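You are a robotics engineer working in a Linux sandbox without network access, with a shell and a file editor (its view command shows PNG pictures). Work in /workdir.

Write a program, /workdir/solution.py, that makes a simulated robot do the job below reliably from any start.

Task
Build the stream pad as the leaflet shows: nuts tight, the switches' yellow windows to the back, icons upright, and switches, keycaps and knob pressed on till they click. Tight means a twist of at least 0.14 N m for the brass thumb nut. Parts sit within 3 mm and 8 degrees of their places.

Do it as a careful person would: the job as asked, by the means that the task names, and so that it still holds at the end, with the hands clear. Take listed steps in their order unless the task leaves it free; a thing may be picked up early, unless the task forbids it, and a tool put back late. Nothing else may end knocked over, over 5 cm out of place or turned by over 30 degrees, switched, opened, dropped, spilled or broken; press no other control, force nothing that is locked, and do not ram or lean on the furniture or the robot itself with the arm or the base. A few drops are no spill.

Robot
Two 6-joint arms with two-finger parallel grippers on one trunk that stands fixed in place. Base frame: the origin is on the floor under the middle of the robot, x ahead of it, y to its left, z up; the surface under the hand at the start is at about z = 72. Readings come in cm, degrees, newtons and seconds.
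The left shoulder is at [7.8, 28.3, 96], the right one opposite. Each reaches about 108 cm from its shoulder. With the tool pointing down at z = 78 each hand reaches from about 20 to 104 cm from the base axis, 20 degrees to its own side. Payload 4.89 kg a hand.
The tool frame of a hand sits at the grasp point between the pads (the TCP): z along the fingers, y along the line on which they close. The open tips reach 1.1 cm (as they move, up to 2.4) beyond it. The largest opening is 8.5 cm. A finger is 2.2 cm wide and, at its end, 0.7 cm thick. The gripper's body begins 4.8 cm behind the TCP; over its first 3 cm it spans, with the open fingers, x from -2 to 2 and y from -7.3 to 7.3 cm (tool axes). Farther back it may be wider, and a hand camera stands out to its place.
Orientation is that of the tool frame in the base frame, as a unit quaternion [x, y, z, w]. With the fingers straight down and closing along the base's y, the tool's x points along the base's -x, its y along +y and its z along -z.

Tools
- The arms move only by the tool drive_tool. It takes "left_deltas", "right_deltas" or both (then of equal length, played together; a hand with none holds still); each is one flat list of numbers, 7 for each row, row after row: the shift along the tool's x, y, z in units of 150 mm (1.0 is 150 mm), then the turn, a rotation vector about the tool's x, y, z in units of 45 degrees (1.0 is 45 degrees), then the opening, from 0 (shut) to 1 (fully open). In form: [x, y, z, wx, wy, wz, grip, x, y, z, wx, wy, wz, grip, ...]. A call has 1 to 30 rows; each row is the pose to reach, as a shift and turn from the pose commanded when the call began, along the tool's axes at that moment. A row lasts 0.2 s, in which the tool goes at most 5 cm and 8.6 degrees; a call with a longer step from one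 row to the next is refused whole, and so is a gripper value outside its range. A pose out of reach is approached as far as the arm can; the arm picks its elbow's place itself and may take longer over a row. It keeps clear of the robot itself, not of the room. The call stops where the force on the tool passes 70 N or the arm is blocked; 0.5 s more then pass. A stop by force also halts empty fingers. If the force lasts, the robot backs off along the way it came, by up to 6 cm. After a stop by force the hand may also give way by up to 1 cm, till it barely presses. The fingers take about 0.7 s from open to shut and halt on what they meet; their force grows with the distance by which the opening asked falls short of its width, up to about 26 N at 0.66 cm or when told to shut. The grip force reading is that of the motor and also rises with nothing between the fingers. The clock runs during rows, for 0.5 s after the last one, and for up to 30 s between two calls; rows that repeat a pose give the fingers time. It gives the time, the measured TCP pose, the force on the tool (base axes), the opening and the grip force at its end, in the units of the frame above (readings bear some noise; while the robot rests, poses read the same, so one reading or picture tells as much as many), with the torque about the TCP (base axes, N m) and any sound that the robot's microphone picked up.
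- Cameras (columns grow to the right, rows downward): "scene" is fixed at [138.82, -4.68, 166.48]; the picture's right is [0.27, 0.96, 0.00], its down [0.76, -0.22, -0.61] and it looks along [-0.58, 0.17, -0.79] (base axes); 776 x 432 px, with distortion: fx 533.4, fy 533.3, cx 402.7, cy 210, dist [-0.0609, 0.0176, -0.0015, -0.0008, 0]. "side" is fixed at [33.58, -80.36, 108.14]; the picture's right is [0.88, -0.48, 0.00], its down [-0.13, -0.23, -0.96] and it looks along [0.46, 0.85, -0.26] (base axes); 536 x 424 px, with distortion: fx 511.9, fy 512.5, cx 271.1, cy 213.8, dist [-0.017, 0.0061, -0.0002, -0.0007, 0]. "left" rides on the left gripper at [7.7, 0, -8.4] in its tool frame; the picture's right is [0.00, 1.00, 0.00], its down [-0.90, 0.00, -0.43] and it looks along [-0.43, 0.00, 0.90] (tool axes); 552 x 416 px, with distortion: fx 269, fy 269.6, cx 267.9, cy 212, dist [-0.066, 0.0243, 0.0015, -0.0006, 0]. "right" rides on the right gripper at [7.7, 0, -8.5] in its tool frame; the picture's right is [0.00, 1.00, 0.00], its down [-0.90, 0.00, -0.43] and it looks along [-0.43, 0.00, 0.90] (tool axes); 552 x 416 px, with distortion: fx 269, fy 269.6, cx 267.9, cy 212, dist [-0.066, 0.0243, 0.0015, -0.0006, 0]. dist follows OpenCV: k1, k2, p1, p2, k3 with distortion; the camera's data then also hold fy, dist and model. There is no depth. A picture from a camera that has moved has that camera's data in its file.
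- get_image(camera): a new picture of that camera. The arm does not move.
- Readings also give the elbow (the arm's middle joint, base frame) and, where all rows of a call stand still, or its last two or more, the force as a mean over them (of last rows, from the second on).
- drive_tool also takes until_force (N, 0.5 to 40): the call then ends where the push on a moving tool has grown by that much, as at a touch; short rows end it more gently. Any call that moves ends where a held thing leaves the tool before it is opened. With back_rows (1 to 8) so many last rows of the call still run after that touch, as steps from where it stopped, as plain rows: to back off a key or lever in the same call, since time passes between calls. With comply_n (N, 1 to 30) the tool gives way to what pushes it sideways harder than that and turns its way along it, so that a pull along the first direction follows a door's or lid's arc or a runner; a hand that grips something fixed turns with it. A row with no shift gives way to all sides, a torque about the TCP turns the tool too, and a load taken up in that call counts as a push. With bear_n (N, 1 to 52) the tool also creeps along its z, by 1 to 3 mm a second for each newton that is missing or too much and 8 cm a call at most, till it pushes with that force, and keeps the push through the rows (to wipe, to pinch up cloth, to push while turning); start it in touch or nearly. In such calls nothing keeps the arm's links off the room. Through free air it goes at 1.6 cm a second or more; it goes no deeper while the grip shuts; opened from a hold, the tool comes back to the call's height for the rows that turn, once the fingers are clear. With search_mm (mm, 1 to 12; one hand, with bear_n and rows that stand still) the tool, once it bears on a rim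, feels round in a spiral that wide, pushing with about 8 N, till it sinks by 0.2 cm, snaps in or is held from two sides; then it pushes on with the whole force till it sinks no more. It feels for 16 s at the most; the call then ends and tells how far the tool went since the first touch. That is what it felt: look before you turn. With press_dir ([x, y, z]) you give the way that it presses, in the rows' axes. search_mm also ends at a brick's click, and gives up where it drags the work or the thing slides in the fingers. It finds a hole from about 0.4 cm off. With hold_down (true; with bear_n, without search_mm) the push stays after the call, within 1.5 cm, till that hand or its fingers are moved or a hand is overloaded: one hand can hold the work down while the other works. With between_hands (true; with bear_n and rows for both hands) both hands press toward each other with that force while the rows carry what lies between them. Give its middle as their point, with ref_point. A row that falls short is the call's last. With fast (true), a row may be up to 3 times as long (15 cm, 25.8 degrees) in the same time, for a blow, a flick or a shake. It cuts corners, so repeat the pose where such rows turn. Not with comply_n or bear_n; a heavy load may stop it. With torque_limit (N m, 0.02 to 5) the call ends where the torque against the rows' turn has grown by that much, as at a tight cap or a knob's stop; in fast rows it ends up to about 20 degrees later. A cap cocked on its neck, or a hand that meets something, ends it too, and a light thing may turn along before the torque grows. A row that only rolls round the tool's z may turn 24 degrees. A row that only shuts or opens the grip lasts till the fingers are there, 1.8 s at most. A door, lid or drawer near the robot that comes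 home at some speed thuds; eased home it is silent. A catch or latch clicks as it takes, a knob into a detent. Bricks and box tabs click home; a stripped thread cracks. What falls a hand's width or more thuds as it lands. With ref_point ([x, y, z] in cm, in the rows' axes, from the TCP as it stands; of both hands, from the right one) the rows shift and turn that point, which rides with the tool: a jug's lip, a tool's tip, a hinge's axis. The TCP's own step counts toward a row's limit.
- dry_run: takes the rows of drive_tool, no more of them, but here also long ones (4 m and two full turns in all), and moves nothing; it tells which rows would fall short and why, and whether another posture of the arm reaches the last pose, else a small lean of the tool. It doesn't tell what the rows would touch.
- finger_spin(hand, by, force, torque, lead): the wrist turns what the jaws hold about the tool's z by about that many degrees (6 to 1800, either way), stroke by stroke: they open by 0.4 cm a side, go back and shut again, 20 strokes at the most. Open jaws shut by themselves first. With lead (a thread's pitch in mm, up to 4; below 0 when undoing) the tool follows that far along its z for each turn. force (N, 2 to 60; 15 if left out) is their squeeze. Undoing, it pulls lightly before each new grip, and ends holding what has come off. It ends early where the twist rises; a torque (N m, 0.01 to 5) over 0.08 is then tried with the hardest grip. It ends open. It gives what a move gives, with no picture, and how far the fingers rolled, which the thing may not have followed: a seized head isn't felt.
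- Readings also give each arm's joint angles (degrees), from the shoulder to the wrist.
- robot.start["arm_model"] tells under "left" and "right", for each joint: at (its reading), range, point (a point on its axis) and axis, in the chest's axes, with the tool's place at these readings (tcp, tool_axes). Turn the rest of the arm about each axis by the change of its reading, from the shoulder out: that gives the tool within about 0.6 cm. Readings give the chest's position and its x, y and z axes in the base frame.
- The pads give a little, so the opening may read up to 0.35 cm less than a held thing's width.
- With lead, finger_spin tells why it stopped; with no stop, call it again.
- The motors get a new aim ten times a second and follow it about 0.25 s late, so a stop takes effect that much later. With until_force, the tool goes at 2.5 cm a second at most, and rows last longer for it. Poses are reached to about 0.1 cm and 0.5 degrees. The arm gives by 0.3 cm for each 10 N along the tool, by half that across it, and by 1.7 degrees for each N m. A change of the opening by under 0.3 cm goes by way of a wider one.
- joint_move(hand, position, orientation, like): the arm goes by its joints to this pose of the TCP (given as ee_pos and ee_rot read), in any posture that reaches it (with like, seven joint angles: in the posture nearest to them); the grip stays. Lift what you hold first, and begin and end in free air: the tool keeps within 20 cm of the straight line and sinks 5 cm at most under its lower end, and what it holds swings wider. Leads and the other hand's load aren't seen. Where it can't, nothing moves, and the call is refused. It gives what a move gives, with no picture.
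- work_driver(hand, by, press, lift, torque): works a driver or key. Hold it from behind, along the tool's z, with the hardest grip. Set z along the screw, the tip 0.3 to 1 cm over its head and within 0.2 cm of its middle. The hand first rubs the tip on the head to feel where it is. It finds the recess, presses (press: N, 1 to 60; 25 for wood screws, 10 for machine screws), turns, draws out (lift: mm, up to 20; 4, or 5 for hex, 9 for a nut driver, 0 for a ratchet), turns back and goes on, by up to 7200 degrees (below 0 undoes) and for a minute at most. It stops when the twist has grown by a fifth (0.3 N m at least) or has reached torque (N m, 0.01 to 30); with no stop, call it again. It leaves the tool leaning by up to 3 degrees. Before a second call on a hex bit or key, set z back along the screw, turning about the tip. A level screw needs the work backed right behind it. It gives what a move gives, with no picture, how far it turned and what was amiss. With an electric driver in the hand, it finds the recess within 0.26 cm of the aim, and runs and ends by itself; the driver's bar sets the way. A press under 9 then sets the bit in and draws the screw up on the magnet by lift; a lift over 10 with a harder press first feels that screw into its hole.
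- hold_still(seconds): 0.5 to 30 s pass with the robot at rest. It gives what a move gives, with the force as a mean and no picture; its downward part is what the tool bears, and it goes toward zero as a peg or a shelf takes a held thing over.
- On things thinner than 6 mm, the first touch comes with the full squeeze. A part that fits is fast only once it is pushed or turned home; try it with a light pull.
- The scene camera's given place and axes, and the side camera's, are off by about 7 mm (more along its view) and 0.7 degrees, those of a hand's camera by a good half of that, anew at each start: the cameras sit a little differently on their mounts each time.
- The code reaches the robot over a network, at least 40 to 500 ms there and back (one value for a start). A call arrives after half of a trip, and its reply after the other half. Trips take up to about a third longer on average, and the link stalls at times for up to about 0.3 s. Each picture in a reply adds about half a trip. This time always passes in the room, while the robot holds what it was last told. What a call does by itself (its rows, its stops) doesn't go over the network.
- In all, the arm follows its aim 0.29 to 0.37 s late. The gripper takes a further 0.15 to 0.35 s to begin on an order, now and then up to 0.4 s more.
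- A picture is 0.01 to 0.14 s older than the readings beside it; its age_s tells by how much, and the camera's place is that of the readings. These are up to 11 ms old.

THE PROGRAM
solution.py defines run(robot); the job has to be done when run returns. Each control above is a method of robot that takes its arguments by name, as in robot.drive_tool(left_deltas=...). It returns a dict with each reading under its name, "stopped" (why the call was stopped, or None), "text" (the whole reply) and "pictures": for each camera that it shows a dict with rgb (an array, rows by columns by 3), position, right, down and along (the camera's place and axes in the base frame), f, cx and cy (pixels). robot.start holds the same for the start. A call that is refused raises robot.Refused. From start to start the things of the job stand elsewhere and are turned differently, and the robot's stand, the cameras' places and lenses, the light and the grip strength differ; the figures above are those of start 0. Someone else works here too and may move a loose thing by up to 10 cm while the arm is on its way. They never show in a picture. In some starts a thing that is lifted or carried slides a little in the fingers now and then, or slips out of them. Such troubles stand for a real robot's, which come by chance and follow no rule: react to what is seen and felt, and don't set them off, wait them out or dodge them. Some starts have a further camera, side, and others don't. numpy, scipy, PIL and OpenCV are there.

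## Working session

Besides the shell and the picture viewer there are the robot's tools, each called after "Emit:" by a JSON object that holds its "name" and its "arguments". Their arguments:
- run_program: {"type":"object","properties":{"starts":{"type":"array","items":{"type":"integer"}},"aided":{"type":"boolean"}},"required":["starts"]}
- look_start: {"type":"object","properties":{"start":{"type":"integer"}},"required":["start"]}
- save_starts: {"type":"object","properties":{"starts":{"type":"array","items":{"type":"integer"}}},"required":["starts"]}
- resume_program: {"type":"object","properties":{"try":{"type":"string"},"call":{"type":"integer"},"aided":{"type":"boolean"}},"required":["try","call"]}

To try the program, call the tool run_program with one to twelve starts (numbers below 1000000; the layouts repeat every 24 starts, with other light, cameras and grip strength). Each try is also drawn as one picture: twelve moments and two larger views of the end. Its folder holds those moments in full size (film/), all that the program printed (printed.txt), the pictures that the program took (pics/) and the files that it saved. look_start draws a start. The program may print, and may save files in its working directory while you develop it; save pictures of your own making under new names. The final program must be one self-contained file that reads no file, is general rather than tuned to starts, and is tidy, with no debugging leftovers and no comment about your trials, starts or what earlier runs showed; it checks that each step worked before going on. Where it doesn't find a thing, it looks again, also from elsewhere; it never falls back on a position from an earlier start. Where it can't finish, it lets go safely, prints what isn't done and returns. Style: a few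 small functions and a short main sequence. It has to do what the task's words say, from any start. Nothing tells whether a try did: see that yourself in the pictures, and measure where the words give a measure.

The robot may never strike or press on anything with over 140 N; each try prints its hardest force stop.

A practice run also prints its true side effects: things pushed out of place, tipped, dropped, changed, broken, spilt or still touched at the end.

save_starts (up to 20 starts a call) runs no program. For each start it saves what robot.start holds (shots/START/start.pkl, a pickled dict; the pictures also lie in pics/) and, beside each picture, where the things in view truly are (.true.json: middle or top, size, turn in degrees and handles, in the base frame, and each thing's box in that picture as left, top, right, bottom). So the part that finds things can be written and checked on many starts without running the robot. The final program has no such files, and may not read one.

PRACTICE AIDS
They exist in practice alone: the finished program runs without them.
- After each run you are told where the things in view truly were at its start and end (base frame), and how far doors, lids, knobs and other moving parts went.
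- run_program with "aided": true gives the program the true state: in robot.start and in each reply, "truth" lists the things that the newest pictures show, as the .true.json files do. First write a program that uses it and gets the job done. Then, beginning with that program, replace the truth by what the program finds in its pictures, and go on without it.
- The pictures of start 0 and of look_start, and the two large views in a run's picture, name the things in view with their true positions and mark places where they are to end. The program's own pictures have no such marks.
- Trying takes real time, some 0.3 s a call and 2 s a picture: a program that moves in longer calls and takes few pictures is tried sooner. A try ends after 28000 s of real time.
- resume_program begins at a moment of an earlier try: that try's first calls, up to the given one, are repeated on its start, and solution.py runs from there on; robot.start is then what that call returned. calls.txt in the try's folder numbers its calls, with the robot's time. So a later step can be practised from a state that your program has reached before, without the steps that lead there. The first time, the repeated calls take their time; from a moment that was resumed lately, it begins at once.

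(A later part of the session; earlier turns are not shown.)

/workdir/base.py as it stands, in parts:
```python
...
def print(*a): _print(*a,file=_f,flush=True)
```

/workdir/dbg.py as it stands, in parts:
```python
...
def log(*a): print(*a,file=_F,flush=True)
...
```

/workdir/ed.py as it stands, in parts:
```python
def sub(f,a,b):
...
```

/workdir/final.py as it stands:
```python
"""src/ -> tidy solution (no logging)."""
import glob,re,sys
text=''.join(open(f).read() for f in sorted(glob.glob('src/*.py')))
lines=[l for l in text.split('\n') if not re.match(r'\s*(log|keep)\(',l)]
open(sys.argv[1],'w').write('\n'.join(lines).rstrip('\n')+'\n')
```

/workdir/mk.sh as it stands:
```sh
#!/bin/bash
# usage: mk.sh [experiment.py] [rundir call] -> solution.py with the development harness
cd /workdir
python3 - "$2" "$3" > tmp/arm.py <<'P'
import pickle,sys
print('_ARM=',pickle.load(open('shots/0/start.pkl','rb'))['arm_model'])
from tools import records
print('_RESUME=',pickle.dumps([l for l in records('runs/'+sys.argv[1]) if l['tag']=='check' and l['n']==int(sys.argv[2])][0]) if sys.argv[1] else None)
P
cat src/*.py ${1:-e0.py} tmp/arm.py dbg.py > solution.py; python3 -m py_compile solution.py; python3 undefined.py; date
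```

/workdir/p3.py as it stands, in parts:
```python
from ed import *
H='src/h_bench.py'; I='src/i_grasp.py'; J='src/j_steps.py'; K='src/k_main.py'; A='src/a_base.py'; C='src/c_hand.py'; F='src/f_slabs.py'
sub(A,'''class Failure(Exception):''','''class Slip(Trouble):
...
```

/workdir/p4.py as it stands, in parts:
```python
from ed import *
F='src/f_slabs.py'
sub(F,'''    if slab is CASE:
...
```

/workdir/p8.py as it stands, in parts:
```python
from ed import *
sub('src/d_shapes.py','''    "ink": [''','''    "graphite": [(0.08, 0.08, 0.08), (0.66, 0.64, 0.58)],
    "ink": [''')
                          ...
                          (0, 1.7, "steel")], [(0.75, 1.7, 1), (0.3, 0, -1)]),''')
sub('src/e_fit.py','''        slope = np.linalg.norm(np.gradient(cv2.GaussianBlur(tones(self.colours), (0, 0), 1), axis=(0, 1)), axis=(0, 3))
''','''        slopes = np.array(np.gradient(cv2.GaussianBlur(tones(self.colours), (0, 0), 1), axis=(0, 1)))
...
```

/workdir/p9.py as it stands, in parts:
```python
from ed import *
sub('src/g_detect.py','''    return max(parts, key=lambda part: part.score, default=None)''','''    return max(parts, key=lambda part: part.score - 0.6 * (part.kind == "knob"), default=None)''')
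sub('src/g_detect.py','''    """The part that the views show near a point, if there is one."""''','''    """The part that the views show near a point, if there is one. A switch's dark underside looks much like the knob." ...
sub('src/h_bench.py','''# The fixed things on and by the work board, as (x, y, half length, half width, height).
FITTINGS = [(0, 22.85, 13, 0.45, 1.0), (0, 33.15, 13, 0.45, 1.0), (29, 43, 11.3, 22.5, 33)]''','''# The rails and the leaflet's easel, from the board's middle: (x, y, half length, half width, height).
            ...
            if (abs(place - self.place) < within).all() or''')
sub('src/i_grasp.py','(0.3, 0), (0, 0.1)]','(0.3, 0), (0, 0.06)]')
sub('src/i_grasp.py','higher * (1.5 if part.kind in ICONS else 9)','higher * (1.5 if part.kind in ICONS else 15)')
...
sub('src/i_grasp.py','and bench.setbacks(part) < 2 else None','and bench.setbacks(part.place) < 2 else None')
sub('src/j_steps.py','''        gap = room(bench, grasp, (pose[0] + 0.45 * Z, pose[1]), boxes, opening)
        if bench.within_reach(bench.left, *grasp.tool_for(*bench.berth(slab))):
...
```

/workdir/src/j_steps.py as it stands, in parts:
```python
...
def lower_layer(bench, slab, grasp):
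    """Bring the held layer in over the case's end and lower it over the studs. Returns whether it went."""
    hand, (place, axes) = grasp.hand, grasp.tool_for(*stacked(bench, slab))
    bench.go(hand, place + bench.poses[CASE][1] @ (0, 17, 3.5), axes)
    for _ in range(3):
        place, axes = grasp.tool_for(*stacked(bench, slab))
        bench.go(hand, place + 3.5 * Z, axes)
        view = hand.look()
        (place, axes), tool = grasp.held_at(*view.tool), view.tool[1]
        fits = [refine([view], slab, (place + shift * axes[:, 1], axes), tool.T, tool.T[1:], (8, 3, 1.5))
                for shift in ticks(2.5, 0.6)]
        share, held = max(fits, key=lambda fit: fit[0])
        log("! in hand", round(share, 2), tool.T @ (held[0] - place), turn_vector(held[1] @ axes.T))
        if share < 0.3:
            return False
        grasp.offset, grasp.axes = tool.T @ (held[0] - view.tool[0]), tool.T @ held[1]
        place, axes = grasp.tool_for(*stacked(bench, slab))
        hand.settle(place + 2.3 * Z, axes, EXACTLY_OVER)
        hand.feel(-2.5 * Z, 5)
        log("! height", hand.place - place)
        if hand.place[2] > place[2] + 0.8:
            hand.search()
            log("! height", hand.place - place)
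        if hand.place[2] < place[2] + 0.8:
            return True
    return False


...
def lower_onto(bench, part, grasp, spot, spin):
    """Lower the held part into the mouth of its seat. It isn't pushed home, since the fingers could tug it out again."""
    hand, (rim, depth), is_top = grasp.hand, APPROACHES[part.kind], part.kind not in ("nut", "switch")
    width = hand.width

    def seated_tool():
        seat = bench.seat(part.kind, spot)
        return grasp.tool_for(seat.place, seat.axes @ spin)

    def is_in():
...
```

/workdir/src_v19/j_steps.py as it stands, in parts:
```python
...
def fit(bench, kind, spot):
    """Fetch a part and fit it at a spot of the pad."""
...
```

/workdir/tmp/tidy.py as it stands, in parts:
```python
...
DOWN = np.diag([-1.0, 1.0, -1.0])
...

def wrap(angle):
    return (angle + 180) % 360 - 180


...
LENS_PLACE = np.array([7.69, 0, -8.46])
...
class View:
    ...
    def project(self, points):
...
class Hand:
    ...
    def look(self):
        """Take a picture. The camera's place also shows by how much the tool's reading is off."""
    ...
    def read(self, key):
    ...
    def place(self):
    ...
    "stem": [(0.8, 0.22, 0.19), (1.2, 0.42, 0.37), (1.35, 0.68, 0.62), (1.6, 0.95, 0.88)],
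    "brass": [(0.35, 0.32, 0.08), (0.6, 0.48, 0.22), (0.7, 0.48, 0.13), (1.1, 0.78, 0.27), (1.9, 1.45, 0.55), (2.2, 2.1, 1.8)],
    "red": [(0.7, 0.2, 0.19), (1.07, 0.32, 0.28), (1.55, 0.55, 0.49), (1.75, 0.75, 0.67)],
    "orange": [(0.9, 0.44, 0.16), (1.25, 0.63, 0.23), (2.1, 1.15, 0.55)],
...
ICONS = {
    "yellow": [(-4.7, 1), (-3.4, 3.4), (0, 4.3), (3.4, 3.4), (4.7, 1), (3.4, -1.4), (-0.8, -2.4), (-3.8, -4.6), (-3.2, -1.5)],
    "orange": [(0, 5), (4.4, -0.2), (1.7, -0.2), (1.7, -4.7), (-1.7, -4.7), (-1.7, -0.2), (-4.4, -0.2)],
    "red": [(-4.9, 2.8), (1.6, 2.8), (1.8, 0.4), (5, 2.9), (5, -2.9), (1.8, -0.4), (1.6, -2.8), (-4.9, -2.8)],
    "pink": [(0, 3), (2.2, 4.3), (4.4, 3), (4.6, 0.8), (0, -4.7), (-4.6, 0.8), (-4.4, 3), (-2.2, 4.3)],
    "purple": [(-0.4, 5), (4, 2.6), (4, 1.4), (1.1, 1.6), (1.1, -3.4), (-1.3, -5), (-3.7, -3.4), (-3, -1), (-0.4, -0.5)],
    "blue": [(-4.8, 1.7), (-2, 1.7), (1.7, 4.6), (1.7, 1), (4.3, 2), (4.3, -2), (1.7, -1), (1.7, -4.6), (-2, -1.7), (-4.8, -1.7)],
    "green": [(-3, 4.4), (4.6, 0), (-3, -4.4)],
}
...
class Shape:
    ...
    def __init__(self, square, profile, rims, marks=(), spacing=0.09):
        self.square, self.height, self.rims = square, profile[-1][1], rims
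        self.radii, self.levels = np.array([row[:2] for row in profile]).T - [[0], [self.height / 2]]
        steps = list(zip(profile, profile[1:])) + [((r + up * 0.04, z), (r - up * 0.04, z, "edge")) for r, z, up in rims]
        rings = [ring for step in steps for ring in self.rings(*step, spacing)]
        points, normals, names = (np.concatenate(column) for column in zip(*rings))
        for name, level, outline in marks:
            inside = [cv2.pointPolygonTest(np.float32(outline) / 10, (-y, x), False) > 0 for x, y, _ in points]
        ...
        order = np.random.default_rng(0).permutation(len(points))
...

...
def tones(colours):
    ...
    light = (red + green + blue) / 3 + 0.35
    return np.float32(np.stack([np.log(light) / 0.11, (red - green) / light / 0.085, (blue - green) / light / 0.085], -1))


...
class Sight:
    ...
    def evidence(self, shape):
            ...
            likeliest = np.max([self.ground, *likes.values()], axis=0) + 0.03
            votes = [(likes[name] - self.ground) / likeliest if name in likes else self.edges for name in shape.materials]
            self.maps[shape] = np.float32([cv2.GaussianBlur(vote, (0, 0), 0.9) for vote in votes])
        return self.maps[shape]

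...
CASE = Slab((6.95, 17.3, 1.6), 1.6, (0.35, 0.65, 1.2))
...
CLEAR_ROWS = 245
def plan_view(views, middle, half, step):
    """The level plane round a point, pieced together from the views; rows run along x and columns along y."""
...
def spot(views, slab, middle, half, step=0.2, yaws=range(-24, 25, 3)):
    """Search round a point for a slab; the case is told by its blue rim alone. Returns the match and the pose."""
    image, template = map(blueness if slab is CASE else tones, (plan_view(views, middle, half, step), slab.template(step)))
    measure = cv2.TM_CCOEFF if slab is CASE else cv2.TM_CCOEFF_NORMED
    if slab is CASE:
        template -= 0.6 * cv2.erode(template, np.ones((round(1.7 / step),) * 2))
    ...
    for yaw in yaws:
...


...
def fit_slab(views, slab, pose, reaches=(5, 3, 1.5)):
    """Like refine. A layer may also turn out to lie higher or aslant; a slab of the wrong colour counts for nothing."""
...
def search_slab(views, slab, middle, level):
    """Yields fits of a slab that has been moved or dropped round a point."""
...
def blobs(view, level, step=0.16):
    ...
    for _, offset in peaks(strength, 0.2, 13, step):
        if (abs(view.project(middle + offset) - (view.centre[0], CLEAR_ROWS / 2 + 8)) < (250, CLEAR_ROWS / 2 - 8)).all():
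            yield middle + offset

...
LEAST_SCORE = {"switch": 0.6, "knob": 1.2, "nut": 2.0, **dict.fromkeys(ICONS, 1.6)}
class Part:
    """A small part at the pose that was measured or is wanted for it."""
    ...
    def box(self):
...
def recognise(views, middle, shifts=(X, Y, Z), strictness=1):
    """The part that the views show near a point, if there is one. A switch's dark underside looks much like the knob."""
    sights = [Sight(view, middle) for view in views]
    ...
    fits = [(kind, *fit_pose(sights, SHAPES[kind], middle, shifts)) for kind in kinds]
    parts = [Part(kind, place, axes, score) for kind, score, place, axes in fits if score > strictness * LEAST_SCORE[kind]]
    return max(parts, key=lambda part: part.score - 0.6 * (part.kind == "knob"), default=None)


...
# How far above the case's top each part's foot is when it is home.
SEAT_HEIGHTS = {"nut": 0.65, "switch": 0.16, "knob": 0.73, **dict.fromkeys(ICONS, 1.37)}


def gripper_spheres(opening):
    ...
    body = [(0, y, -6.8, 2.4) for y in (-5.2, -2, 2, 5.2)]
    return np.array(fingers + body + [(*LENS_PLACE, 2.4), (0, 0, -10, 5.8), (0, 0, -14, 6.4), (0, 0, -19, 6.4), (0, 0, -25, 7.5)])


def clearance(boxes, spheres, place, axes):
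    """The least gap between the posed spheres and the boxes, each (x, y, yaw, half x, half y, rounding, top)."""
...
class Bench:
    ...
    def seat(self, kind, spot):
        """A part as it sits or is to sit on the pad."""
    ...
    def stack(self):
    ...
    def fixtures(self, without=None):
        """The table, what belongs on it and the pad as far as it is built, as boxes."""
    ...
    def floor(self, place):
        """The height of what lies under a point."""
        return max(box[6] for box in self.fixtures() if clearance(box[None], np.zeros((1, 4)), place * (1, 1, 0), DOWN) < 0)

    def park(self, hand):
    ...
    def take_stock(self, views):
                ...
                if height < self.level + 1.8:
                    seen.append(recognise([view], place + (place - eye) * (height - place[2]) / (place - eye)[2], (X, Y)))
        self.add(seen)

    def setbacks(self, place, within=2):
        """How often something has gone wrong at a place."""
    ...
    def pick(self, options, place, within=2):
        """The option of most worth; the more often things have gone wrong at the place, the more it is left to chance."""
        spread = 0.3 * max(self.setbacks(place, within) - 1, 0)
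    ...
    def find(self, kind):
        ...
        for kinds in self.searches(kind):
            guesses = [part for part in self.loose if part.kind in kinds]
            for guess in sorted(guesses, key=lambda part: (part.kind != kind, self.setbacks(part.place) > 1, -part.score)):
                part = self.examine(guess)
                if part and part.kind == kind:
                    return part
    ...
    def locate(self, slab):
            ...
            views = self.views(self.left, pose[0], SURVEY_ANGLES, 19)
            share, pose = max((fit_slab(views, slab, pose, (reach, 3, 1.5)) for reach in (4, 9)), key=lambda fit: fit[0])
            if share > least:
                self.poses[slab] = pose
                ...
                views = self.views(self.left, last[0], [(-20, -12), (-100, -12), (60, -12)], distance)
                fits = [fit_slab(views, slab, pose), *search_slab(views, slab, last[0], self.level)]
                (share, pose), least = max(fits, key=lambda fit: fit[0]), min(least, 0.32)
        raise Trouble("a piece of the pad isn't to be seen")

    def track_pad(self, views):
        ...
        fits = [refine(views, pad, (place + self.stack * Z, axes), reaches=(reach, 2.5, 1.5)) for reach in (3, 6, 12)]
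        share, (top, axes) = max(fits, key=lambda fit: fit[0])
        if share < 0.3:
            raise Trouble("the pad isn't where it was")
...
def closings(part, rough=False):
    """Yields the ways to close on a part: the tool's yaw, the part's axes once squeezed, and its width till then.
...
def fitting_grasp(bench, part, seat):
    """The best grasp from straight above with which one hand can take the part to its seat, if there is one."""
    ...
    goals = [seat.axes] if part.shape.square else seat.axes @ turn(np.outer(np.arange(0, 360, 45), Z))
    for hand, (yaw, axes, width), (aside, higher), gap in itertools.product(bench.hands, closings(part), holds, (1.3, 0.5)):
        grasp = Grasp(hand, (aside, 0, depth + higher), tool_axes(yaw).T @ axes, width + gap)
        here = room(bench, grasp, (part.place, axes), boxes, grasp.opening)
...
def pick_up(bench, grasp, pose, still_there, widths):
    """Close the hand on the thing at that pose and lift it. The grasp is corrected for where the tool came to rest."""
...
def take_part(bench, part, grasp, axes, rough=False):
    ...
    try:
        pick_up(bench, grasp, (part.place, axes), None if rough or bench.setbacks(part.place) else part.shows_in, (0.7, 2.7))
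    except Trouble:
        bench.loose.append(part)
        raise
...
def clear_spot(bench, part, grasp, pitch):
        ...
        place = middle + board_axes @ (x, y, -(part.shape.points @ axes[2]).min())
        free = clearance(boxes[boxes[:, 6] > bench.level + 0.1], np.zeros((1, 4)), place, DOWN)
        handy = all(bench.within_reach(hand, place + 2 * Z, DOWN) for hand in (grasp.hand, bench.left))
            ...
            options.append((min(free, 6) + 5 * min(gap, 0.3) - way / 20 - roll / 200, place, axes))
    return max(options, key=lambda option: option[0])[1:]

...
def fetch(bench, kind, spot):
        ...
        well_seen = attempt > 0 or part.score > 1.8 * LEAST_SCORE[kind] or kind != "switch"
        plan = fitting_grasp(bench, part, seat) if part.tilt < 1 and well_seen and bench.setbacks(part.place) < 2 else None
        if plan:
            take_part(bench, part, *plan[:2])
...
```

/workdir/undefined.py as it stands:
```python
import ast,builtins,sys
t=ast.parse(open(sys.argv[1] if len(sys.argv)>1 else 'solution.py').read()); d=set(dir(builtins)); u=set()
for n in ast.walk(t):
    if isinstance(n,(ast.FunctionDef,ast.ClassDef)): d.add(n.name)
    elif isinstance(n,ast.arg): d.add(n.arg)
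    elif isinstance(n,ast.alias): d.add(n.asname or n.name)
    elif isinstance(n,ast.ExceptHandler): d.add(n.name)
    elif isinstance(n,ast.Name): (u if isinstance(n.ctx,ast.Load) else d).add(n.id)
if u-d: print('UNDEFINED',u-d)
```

```bash
cd /workdir && python3 - <<'P'
from ed import *
f='src/d_shapes.py'
sub(f,'''    "brass": [(0.35, 0.32, 0.08), (0.6, 0.48, 0.22), (0.7, 0.48, 0.13), (1.1, 0.78, 0.27), (1.9, 1.45, 0.55), (2.2, 2.1, 1.8)],''',
'''    "brass": [(0.35, 0.32, 0.08), (0.6, 0.48, 0.22), (0.7, 0.48, 0.13), (1.1, 0.78, 0.27), (1.9, 1.45, 0.55),
              (2.2, 2.1, 1.8)],''')
sub(f,'''(3.4, -1.4), (-0.8, -2.4), (-3.8, -4.6), (-3.2, -1.5)],''','''(3.4, -1.4), (-0.8, -2.4), (-3.8, -4.6),
               (-3.2, -1.5)],''')
sub(f,'''(-1.3, -5), (-3.7, -3.4), (-3, -1), (-0.4, -0.5)],''','''(-1.3, -5), (-3.7, -3.4), (-3, -1),
               (-0.4, -0.5)],''')
sub(f,'''(1.7, -1), (1.7, -4.6), (-2, -1.7), (-4.8, -1.7)],''','''(1.7, -1), (1.7, -4.6), (-2, -1.7),
             (-4.8, -1.7)],''')
sub(f,'''        steps = list(zip(profile, profile[1:])) + [((r + up * 0.04, z), (r - up * 0.04, z, "edge")) for r, z, up in rims]
        rings = [ring for step in steps for ring in self.rings(*step, spacing)]
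''','''        edges = [((r + up * 0.04, z), (r - up * 0.04, z, "edge")) for r, z, up in rims]
        rings = [ring for step in [*zip(profile, profile[1:]), *edges] for ring in self.rings(*step, spacing)]
''')
f='src/e_fit.py'
sub(f,'''    return np.float32(np.stack([np.log(light) / 0.11, (red - green) / light / 0.085, (blue - green) / light / 0.085], -1))
''','''    tints = (red - green) / light / 0.085, (blue - green) / light / 0.085
    return np.float32(np.stack([np.log(light) / 0.11, *tints], -1))
''')
sub(f,'''            votes = [(likes[name] - self.ground) / likeliest if name in likes else self.edges for name in shape.materials]
''','''            votes = [(likes[name] - self.ground) / likeliest if name in likes else self.edges
                     for name in shape.materials]
''')
f='src/f_slabs.py'
sub(f,'''    image, template = map(blueness if slab is CASE else tones, (plan_view(views, middle, half, step), slab.template(step)))
    measure = cv2.TM_CCOEFF if slab is CASE else cv2.TM_CCOEFF_NORMED
''','''    look, measure = (blueness, cv2.TM_CCOEFF) if slab is CASE else (tones, cv2.TM_CCOEFF_NORMED)
    image, template = look(plan_view(views, middle, half, step)), look(slab.template(step))
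''')
f='src/g_detect.py'
sub(f,'''        if (abs(view.project(middle + offset) - (view.centre[0], CLEAR_ROWS / 2 + 8)) < (250, CLEAR_ROWS / 2 - 8)).all():
''','''        column, row = view.project(middle + offset)
        if abs(column - view.centre[0]) < 250 and 16 < row < CLEAR_ROWS:
''')
sub(f,'''    """The part that the views show near a point, if there is one. A switch's dark underside looks much like the knob."""''',
'''    """The part that the views show near a point, if any. A switch's dark underside looks much like the knob."""''')
sub(f,'''    parts = [Part(kind, place, axes, score) for kind, score, place, axes in fits if score > strictness * LEAST_SCORE[kind]]
''','''    parts = [Part(kind, place, axes, score) for kind, score, place, axes in fits
             if score > strictness * LEAST_SCORE[kind]]
''')
f='src/h_bench.py'
sub(f,'''    return np.array(fingers + body + [(*LENS_PLACE, 2.4), (0, 0, -10, 5.8), (0, 0, -14, 6.4), (0, 0, -19, 6.4), (0, 0, -25, 7.5)])
''','''    wrist = [(0, 0, -10, 5.8), (0, 0, -14, 6.4), (0, 0, -19, 6.4), (0, 0, -25, 7.5)]
    return np.array(fingers + body + [(*LENS_PLACE, 2.4)] + wrist)
''')
sub(f,'''        return max(box[6] for box in self.fixtures() if clearance(box[None], np.zeros((1, 4)), place * (1, 1, 0), DOWN) < 0)
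''','''        return max(box[6] for box in self.fixtures() if clearance(box[None], POINT, place * (1, 1, 0), DOWN) < 0)
''')
sub(f,'''SEAT_HEIGHTS = {"nut": 0.65, "switch": 0.16, "knob": 0.73, **dict.fromkeys(ICONS, 1.37)}
''','''SEAT_HEIGHTS = {"nut": 0.65, "switch": 0.16, "knob": 0.73, **dict.fromkeys(ICONS, 1.37)}
POINT = np.zeros((1, 4))
''')
sub(f,'''                    seen.append(recognise([view], place + (place - eye) * (height - place[2]) / (place - eye)[2], (X, Y)))
''','''                    middle = place + (place - eye) * (height - place[2]) / (place - eye)[2]
                    seen.append(recognise([view], middle, (X, Y)))
''')
sub(f,'''"""The option of most worth; the more often things have gone wrong at the place, the more it is left to chance."""''',
'''"""The option of most worth; the more often things have gone wrong at the place, the more it is varied."""''')
sub(f,'''            guesses = [part for part in self.loose if part.kind in kinds]
            for guess in sorted(guesses, key=lambda part: (part.kind != kind, self.setbacks(part.place) > 1, -part.score)):
''','''            guesses = [part for part in self.loose if part.kind in kinds]
            guesses.sort(key=lambda part: (part.kind != kind, self.setbacks(part.place) > 1, -part.score))
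            for guess in guesses:
''')
sub(f,'''            share, pose = max((fit_slab(views, slab, pose, (reach, 3, 1.5)) for reach in (4, 9)), key=lambda fit: fit[0])
''','''            share, pose = best_of(fit_slab(views, slab, pose, (reach, 3, 1.5)) for reach in (4, 9))
''')
sub(f,'''                fits = [fit_slab(views, slab, pose), *search_slab(views, slab, last[0], self.level)]
                (share, pose), least = max(fits, key=lambda fit: fit[0]), min(least, 0.32)
''','''                share, pose = best_of([fit_slab(views, slab, pose), *search_slab(views, slab, last[0], self.level)])
                least = min(least, 0.32)
''')
sub(f,'''        share, (top, axes) = max(fits, key=lambda fit: fit[0])
''','''        share, (top, axes) = best_of(fits)
''')
f='src/a_base.py'
sub(f,'''def wrap(angle):''','''def best_of(options):
    """The option whose first item, its score, is the highest."""
    return max(options, key=lambda option: option[0])


def wrap(angle):''')
f='src/i_grasp.py'
sub(f,'''    for hand, (yaw, axes, width), (aside, higher), gap in itertools.product(bench.hands, closings(part), holds, (1.3, 0.5)):
''','''    ways = itertools.product(bench.hands, closings(part), holds, (1.3, 0.5))
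    for hand, (yaw, axes, width), (aside, higher), gap in ways:
''')
sub(f,'''    try:
        pick_up(bench, grasp, (part.place, axes), None if rough or bench.setbacks(part.place) else part.shows_in, (0.7, 2.7))
''','''    still_there = None if rough or bench.setbacks(part.place) else part.shows_in
    try:
        pick_up(bench, grasp, (part.place, axes), still_there, (0.7, 2.7))
''')
sub(f,'''        plan = fitting_grasp(bench, part, seat) if part.tilt < 1 and well_seen and bench.setbacks(part.place) < 2 else None
''','''        plan = part.tilt < 1 and well_seen and bench.setbacks(part.place) < 2 and fitting_grasp(bench, part, seat)
''')
sub(f,'''bench.level + 0.1], np.zeros((1, 4)), place, DOWN)''','''bench.level + 0.1], POINT, place, DOWN)''')
sub(f,'''    return max(options, key=lambda option: option[0])[1:]''','''    return best_of(options)[1:]''')
f='src/j_steps.py'
sub(f,'''"""Lower the held part into the mouth of its seat. It isn't pushed home, since the fingers could tug it out again."""''',
'''"""Lower the held part into the mouth of its seat, but not home, since the fingers could tug it out again."""''')
sub(f,'''        share, held = max(fits, key=lambda fit: fit[0])
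''','''        share, held = best_of(fits)
''')
P
python3 final.py tmp/tidy.py && python3 undefined.py tmp/tidy.py && python3 -m py_compile tmp/tidy.py;  awk 'length>120{print NR": "$0}' tmp/tidy.py
python3 - <<'P'
import ast
t=ast.parse(open('/workdir/tmp/tidy.py').read())
# unused locals / args / globals
for fn in ast.walk(t):
    if isinstance(fn,ast.FunctionDef):
        st={n.id for n in ast.walk(fn) if isinstance(n,ast.Name) and isinstance(n.ctx,ast.Store)}|{a.arg for a in fn.args.args}
        ld={n.id for n in ast.walk(fn) if isinstance(n,ast.Name) and isinstance(n.ctx,ast.Load)}
        u=st-ld-{'_','self'}
        if u: print(fn.name,u)
ld={n.id for n in ast.walk(t) if isinstance(n,ast.Name) and isinstance(n.ctx,ast.Load)}|{n.attr for n in ast.walk(t) if isinstance(n,ast.Attribute) and isinstance(n.ctx,ast.Load)}
for n in ast.walk(t):
    if isinstance(n,(ast.FunctionDef,ast.ClassDef)) and n.name not in ld and n.name!='__init__': print('unused',n.name)
    if isinstance(n,ast.Attribute) and isinstance(n.ctx,ast.Store) and n.attr not in ld: print('unused attr',n.attr)
for n in t.body:
    if isinstance(n,ast.Assign):
        for x in ast.walk(n):
            if isinstance(x,ast.Name) and isinstance(x.ctx,ast.Store) and x.id not in ld: print('unused global',x.id)
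    if isinstance(n,(ast.Import,ast.ImportFrom)):
        for a in n.names:
            if (a.asname or a.name) not in ld: print('unused import',a.name)
P
diff -r src src_v23 | grep -c '^[<>]'; ls tmp | grep -i leaf
```

```text
unused run
unused global _
90
```

```bash
cd /workdir && ls -t tmp | head -40; ls runs/003_start0/pics runs/004_start0/pics runs/005_start0/pics | head -80
```

```text
__pycache__
tidy.py
a.png
arm.py
sw.pkl
o1
knob.pkl
layers.pkl
knobs.pkl
holds.pkl
drop2.pkl
o2
a44.png
a31.png
close.pkl
b.png
d.png
c.png
runs/003_start0/pics:
000_left.json
000_left.png
000_right.json
000_right.png
000_scene.json
000_scene.png
000_side.json
000_side.png
002_left.json
002_left.png
004_left.json
004_left.png
007_left.json
007_left.png
009_left.json
009_left.png
012_left.json
012_left.png
014_left.json
014_left.png
018_left.json
018_left.png
020_left.json
020_left.png
022_left.json
022_left.png
028_right.json
028_right.png
032_right.json
032_right.png
037_right.json
037_right.png
042_right.json
042_right.png
046_right.json
046_right.png

runs/004_start0/pics:
000_left.json
000_left.png
000_right.json
000_right.png
000_scene.json
000_scene.png
000_side.json
000_side.png
039_left.json
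039_left.png
041_left.json
041_left.png
043_left.json
043_left.png
046_left.json
046_left.png
048_left.json
048_left.png
050_left.json
050_left.png
053_left.json
053_left.png
055_left.json
055_left.png
058_left.json
058_left.png
060_left.json
060_left.png
062_left.json
062_left.png
065_left.json
065_left.png
067_left.json
067_left.png
070_left.json
070_left.png
073_right.json
073_right.png
076_right.json
076_right.png
078_right.json
```

```bash
cd /workdir && python3 - <<'P'
from PIL import Image
ims=[Image.open(f'runs/003_start0/pics/{n}_left.png') for n in ('002','004','007','009')]
W,H=ims[0].size
o=Image.new('RGB',(2*W,2*H))
for i,m in enumerate(ims): o.paste(m,((i%2)*W,(i//2)*H))
o=o.resize((int(2*W*1.5),int(2*H*1.5)),Image.LANCZOS); o.save('tmp/a.png')
P
echo "_CAP=6500" > e0.py; ./mk.sh; grep -c . solution.py; grep -n 'inject\|truth' solution.py | head
```

```text
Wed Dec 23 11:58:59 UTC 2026
1399
1649:        s._r=robot; s.start=robot.start; s.Refused=robot.Refused; s.last=robot.start; s.n=0; s.truth=robot.start.get('truth'); s.w={}
1657:                s.truth=r.get('truth')
1658:                keep('pic',n=s.n,cam=k['camera'],pic=r['pictures'][k['camera']],truth=s.truth,r={a:b for a,b in s.last.items() if a not in('pictures','truth','text')}); log(s.n,'pic',k['camera'],*[l for l in r['text'].split('\n') if 'heard' in l])
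1670:def truths(robot,cam='scene'):
1671:    robot.get_image(camera=cam); t=robot.truth; return (t['things'] if isinstance(t,dict) else t) or []
```

View /workdir/tmp/a.png

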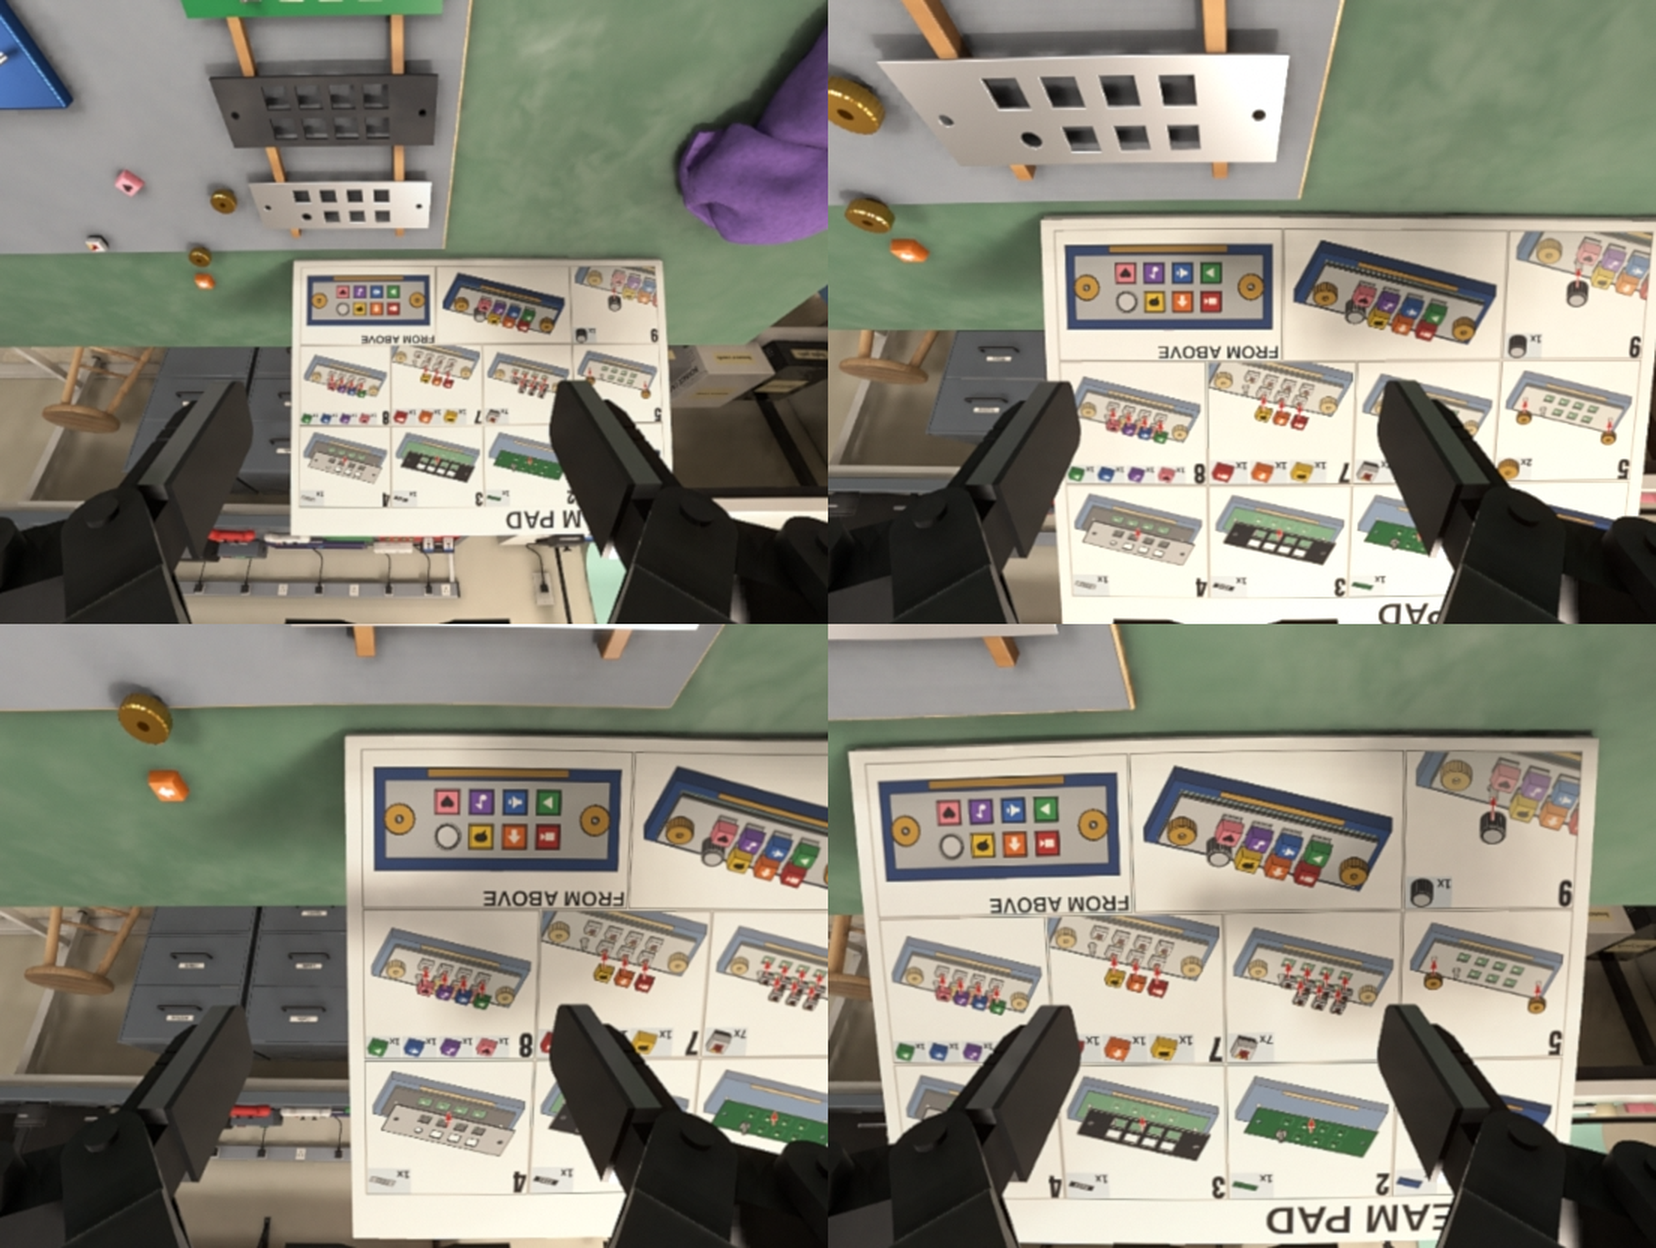

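```bash
cd /workdir && ls shots | head -50; python3 - <<'P'
from PIL import Image
import glob,os
fs=[f'runs/{d}/pics/000_side.png' for d in sorted(os.listdir('runs')) if d[:3] in('030','031')]
fs=[f for f in fs if os.path.exists(f)]
print(len(fs))
fs=[f'runs/{d}/pics/000_left.png' for d in sorted(os.listdir('runs')) if d[:3] in('030','031')]
ims=[Image.open(f).resize((368,277)) for f in fs]
o=Image.new('RGB',(368*6,277*4))
for i,m in enumerate(ims): o.paste(m,((i%6)*368,(i//6)*277))
o.save('tmp/a.png')
P
```

```text
0
1
10
11
12
13
14
15
16
17
18
19
2
20
21
22
23
24
25
26
27
3
4
5
6
7
8
9
24
```

View /workdir/tmp/a.png

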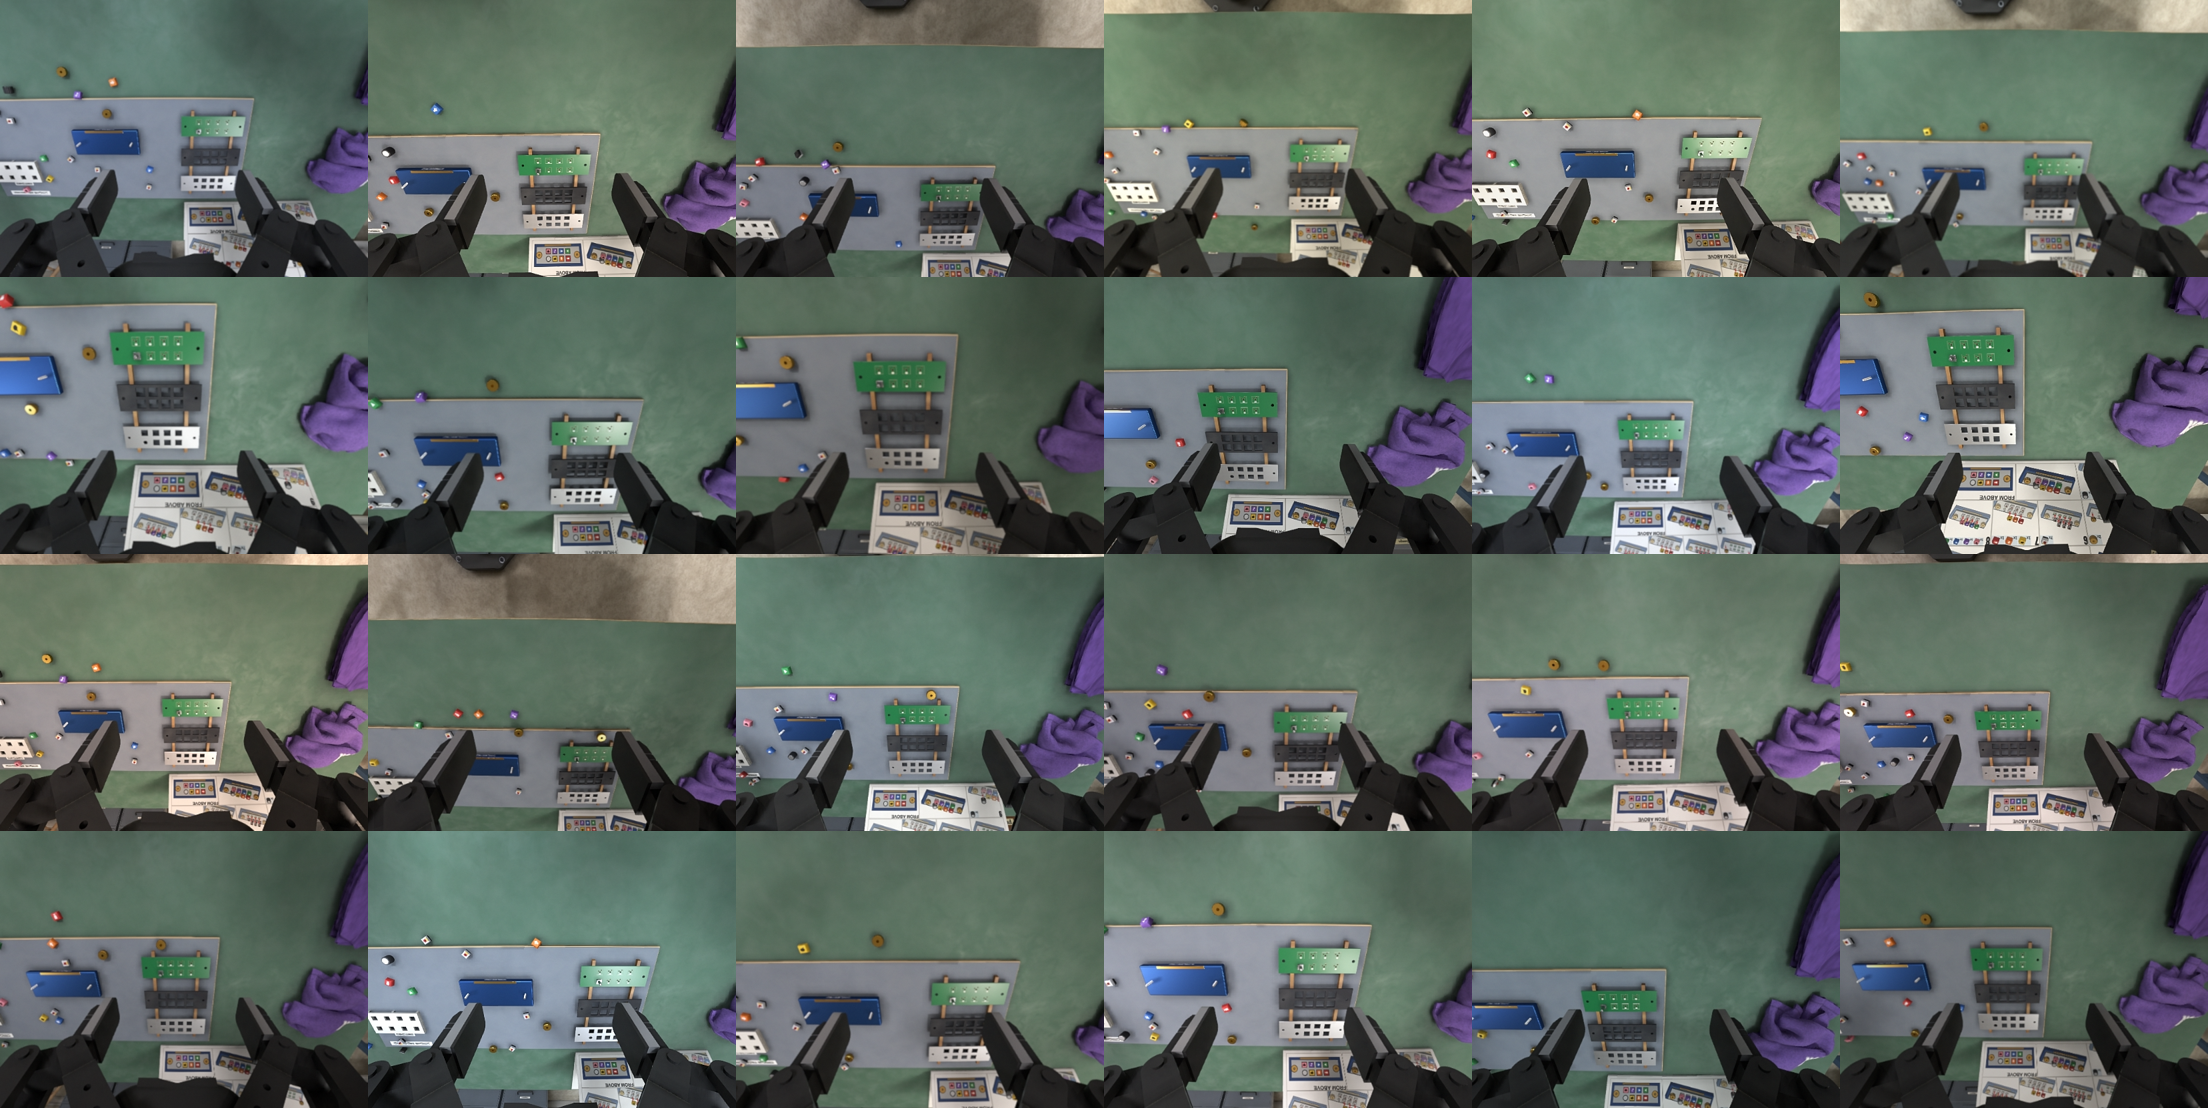

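```bash
cd /workdir && cp -r src src_v24 && cp tmp/tidy.py tmp/tidy_v24.py
```

```text
(no output)
```

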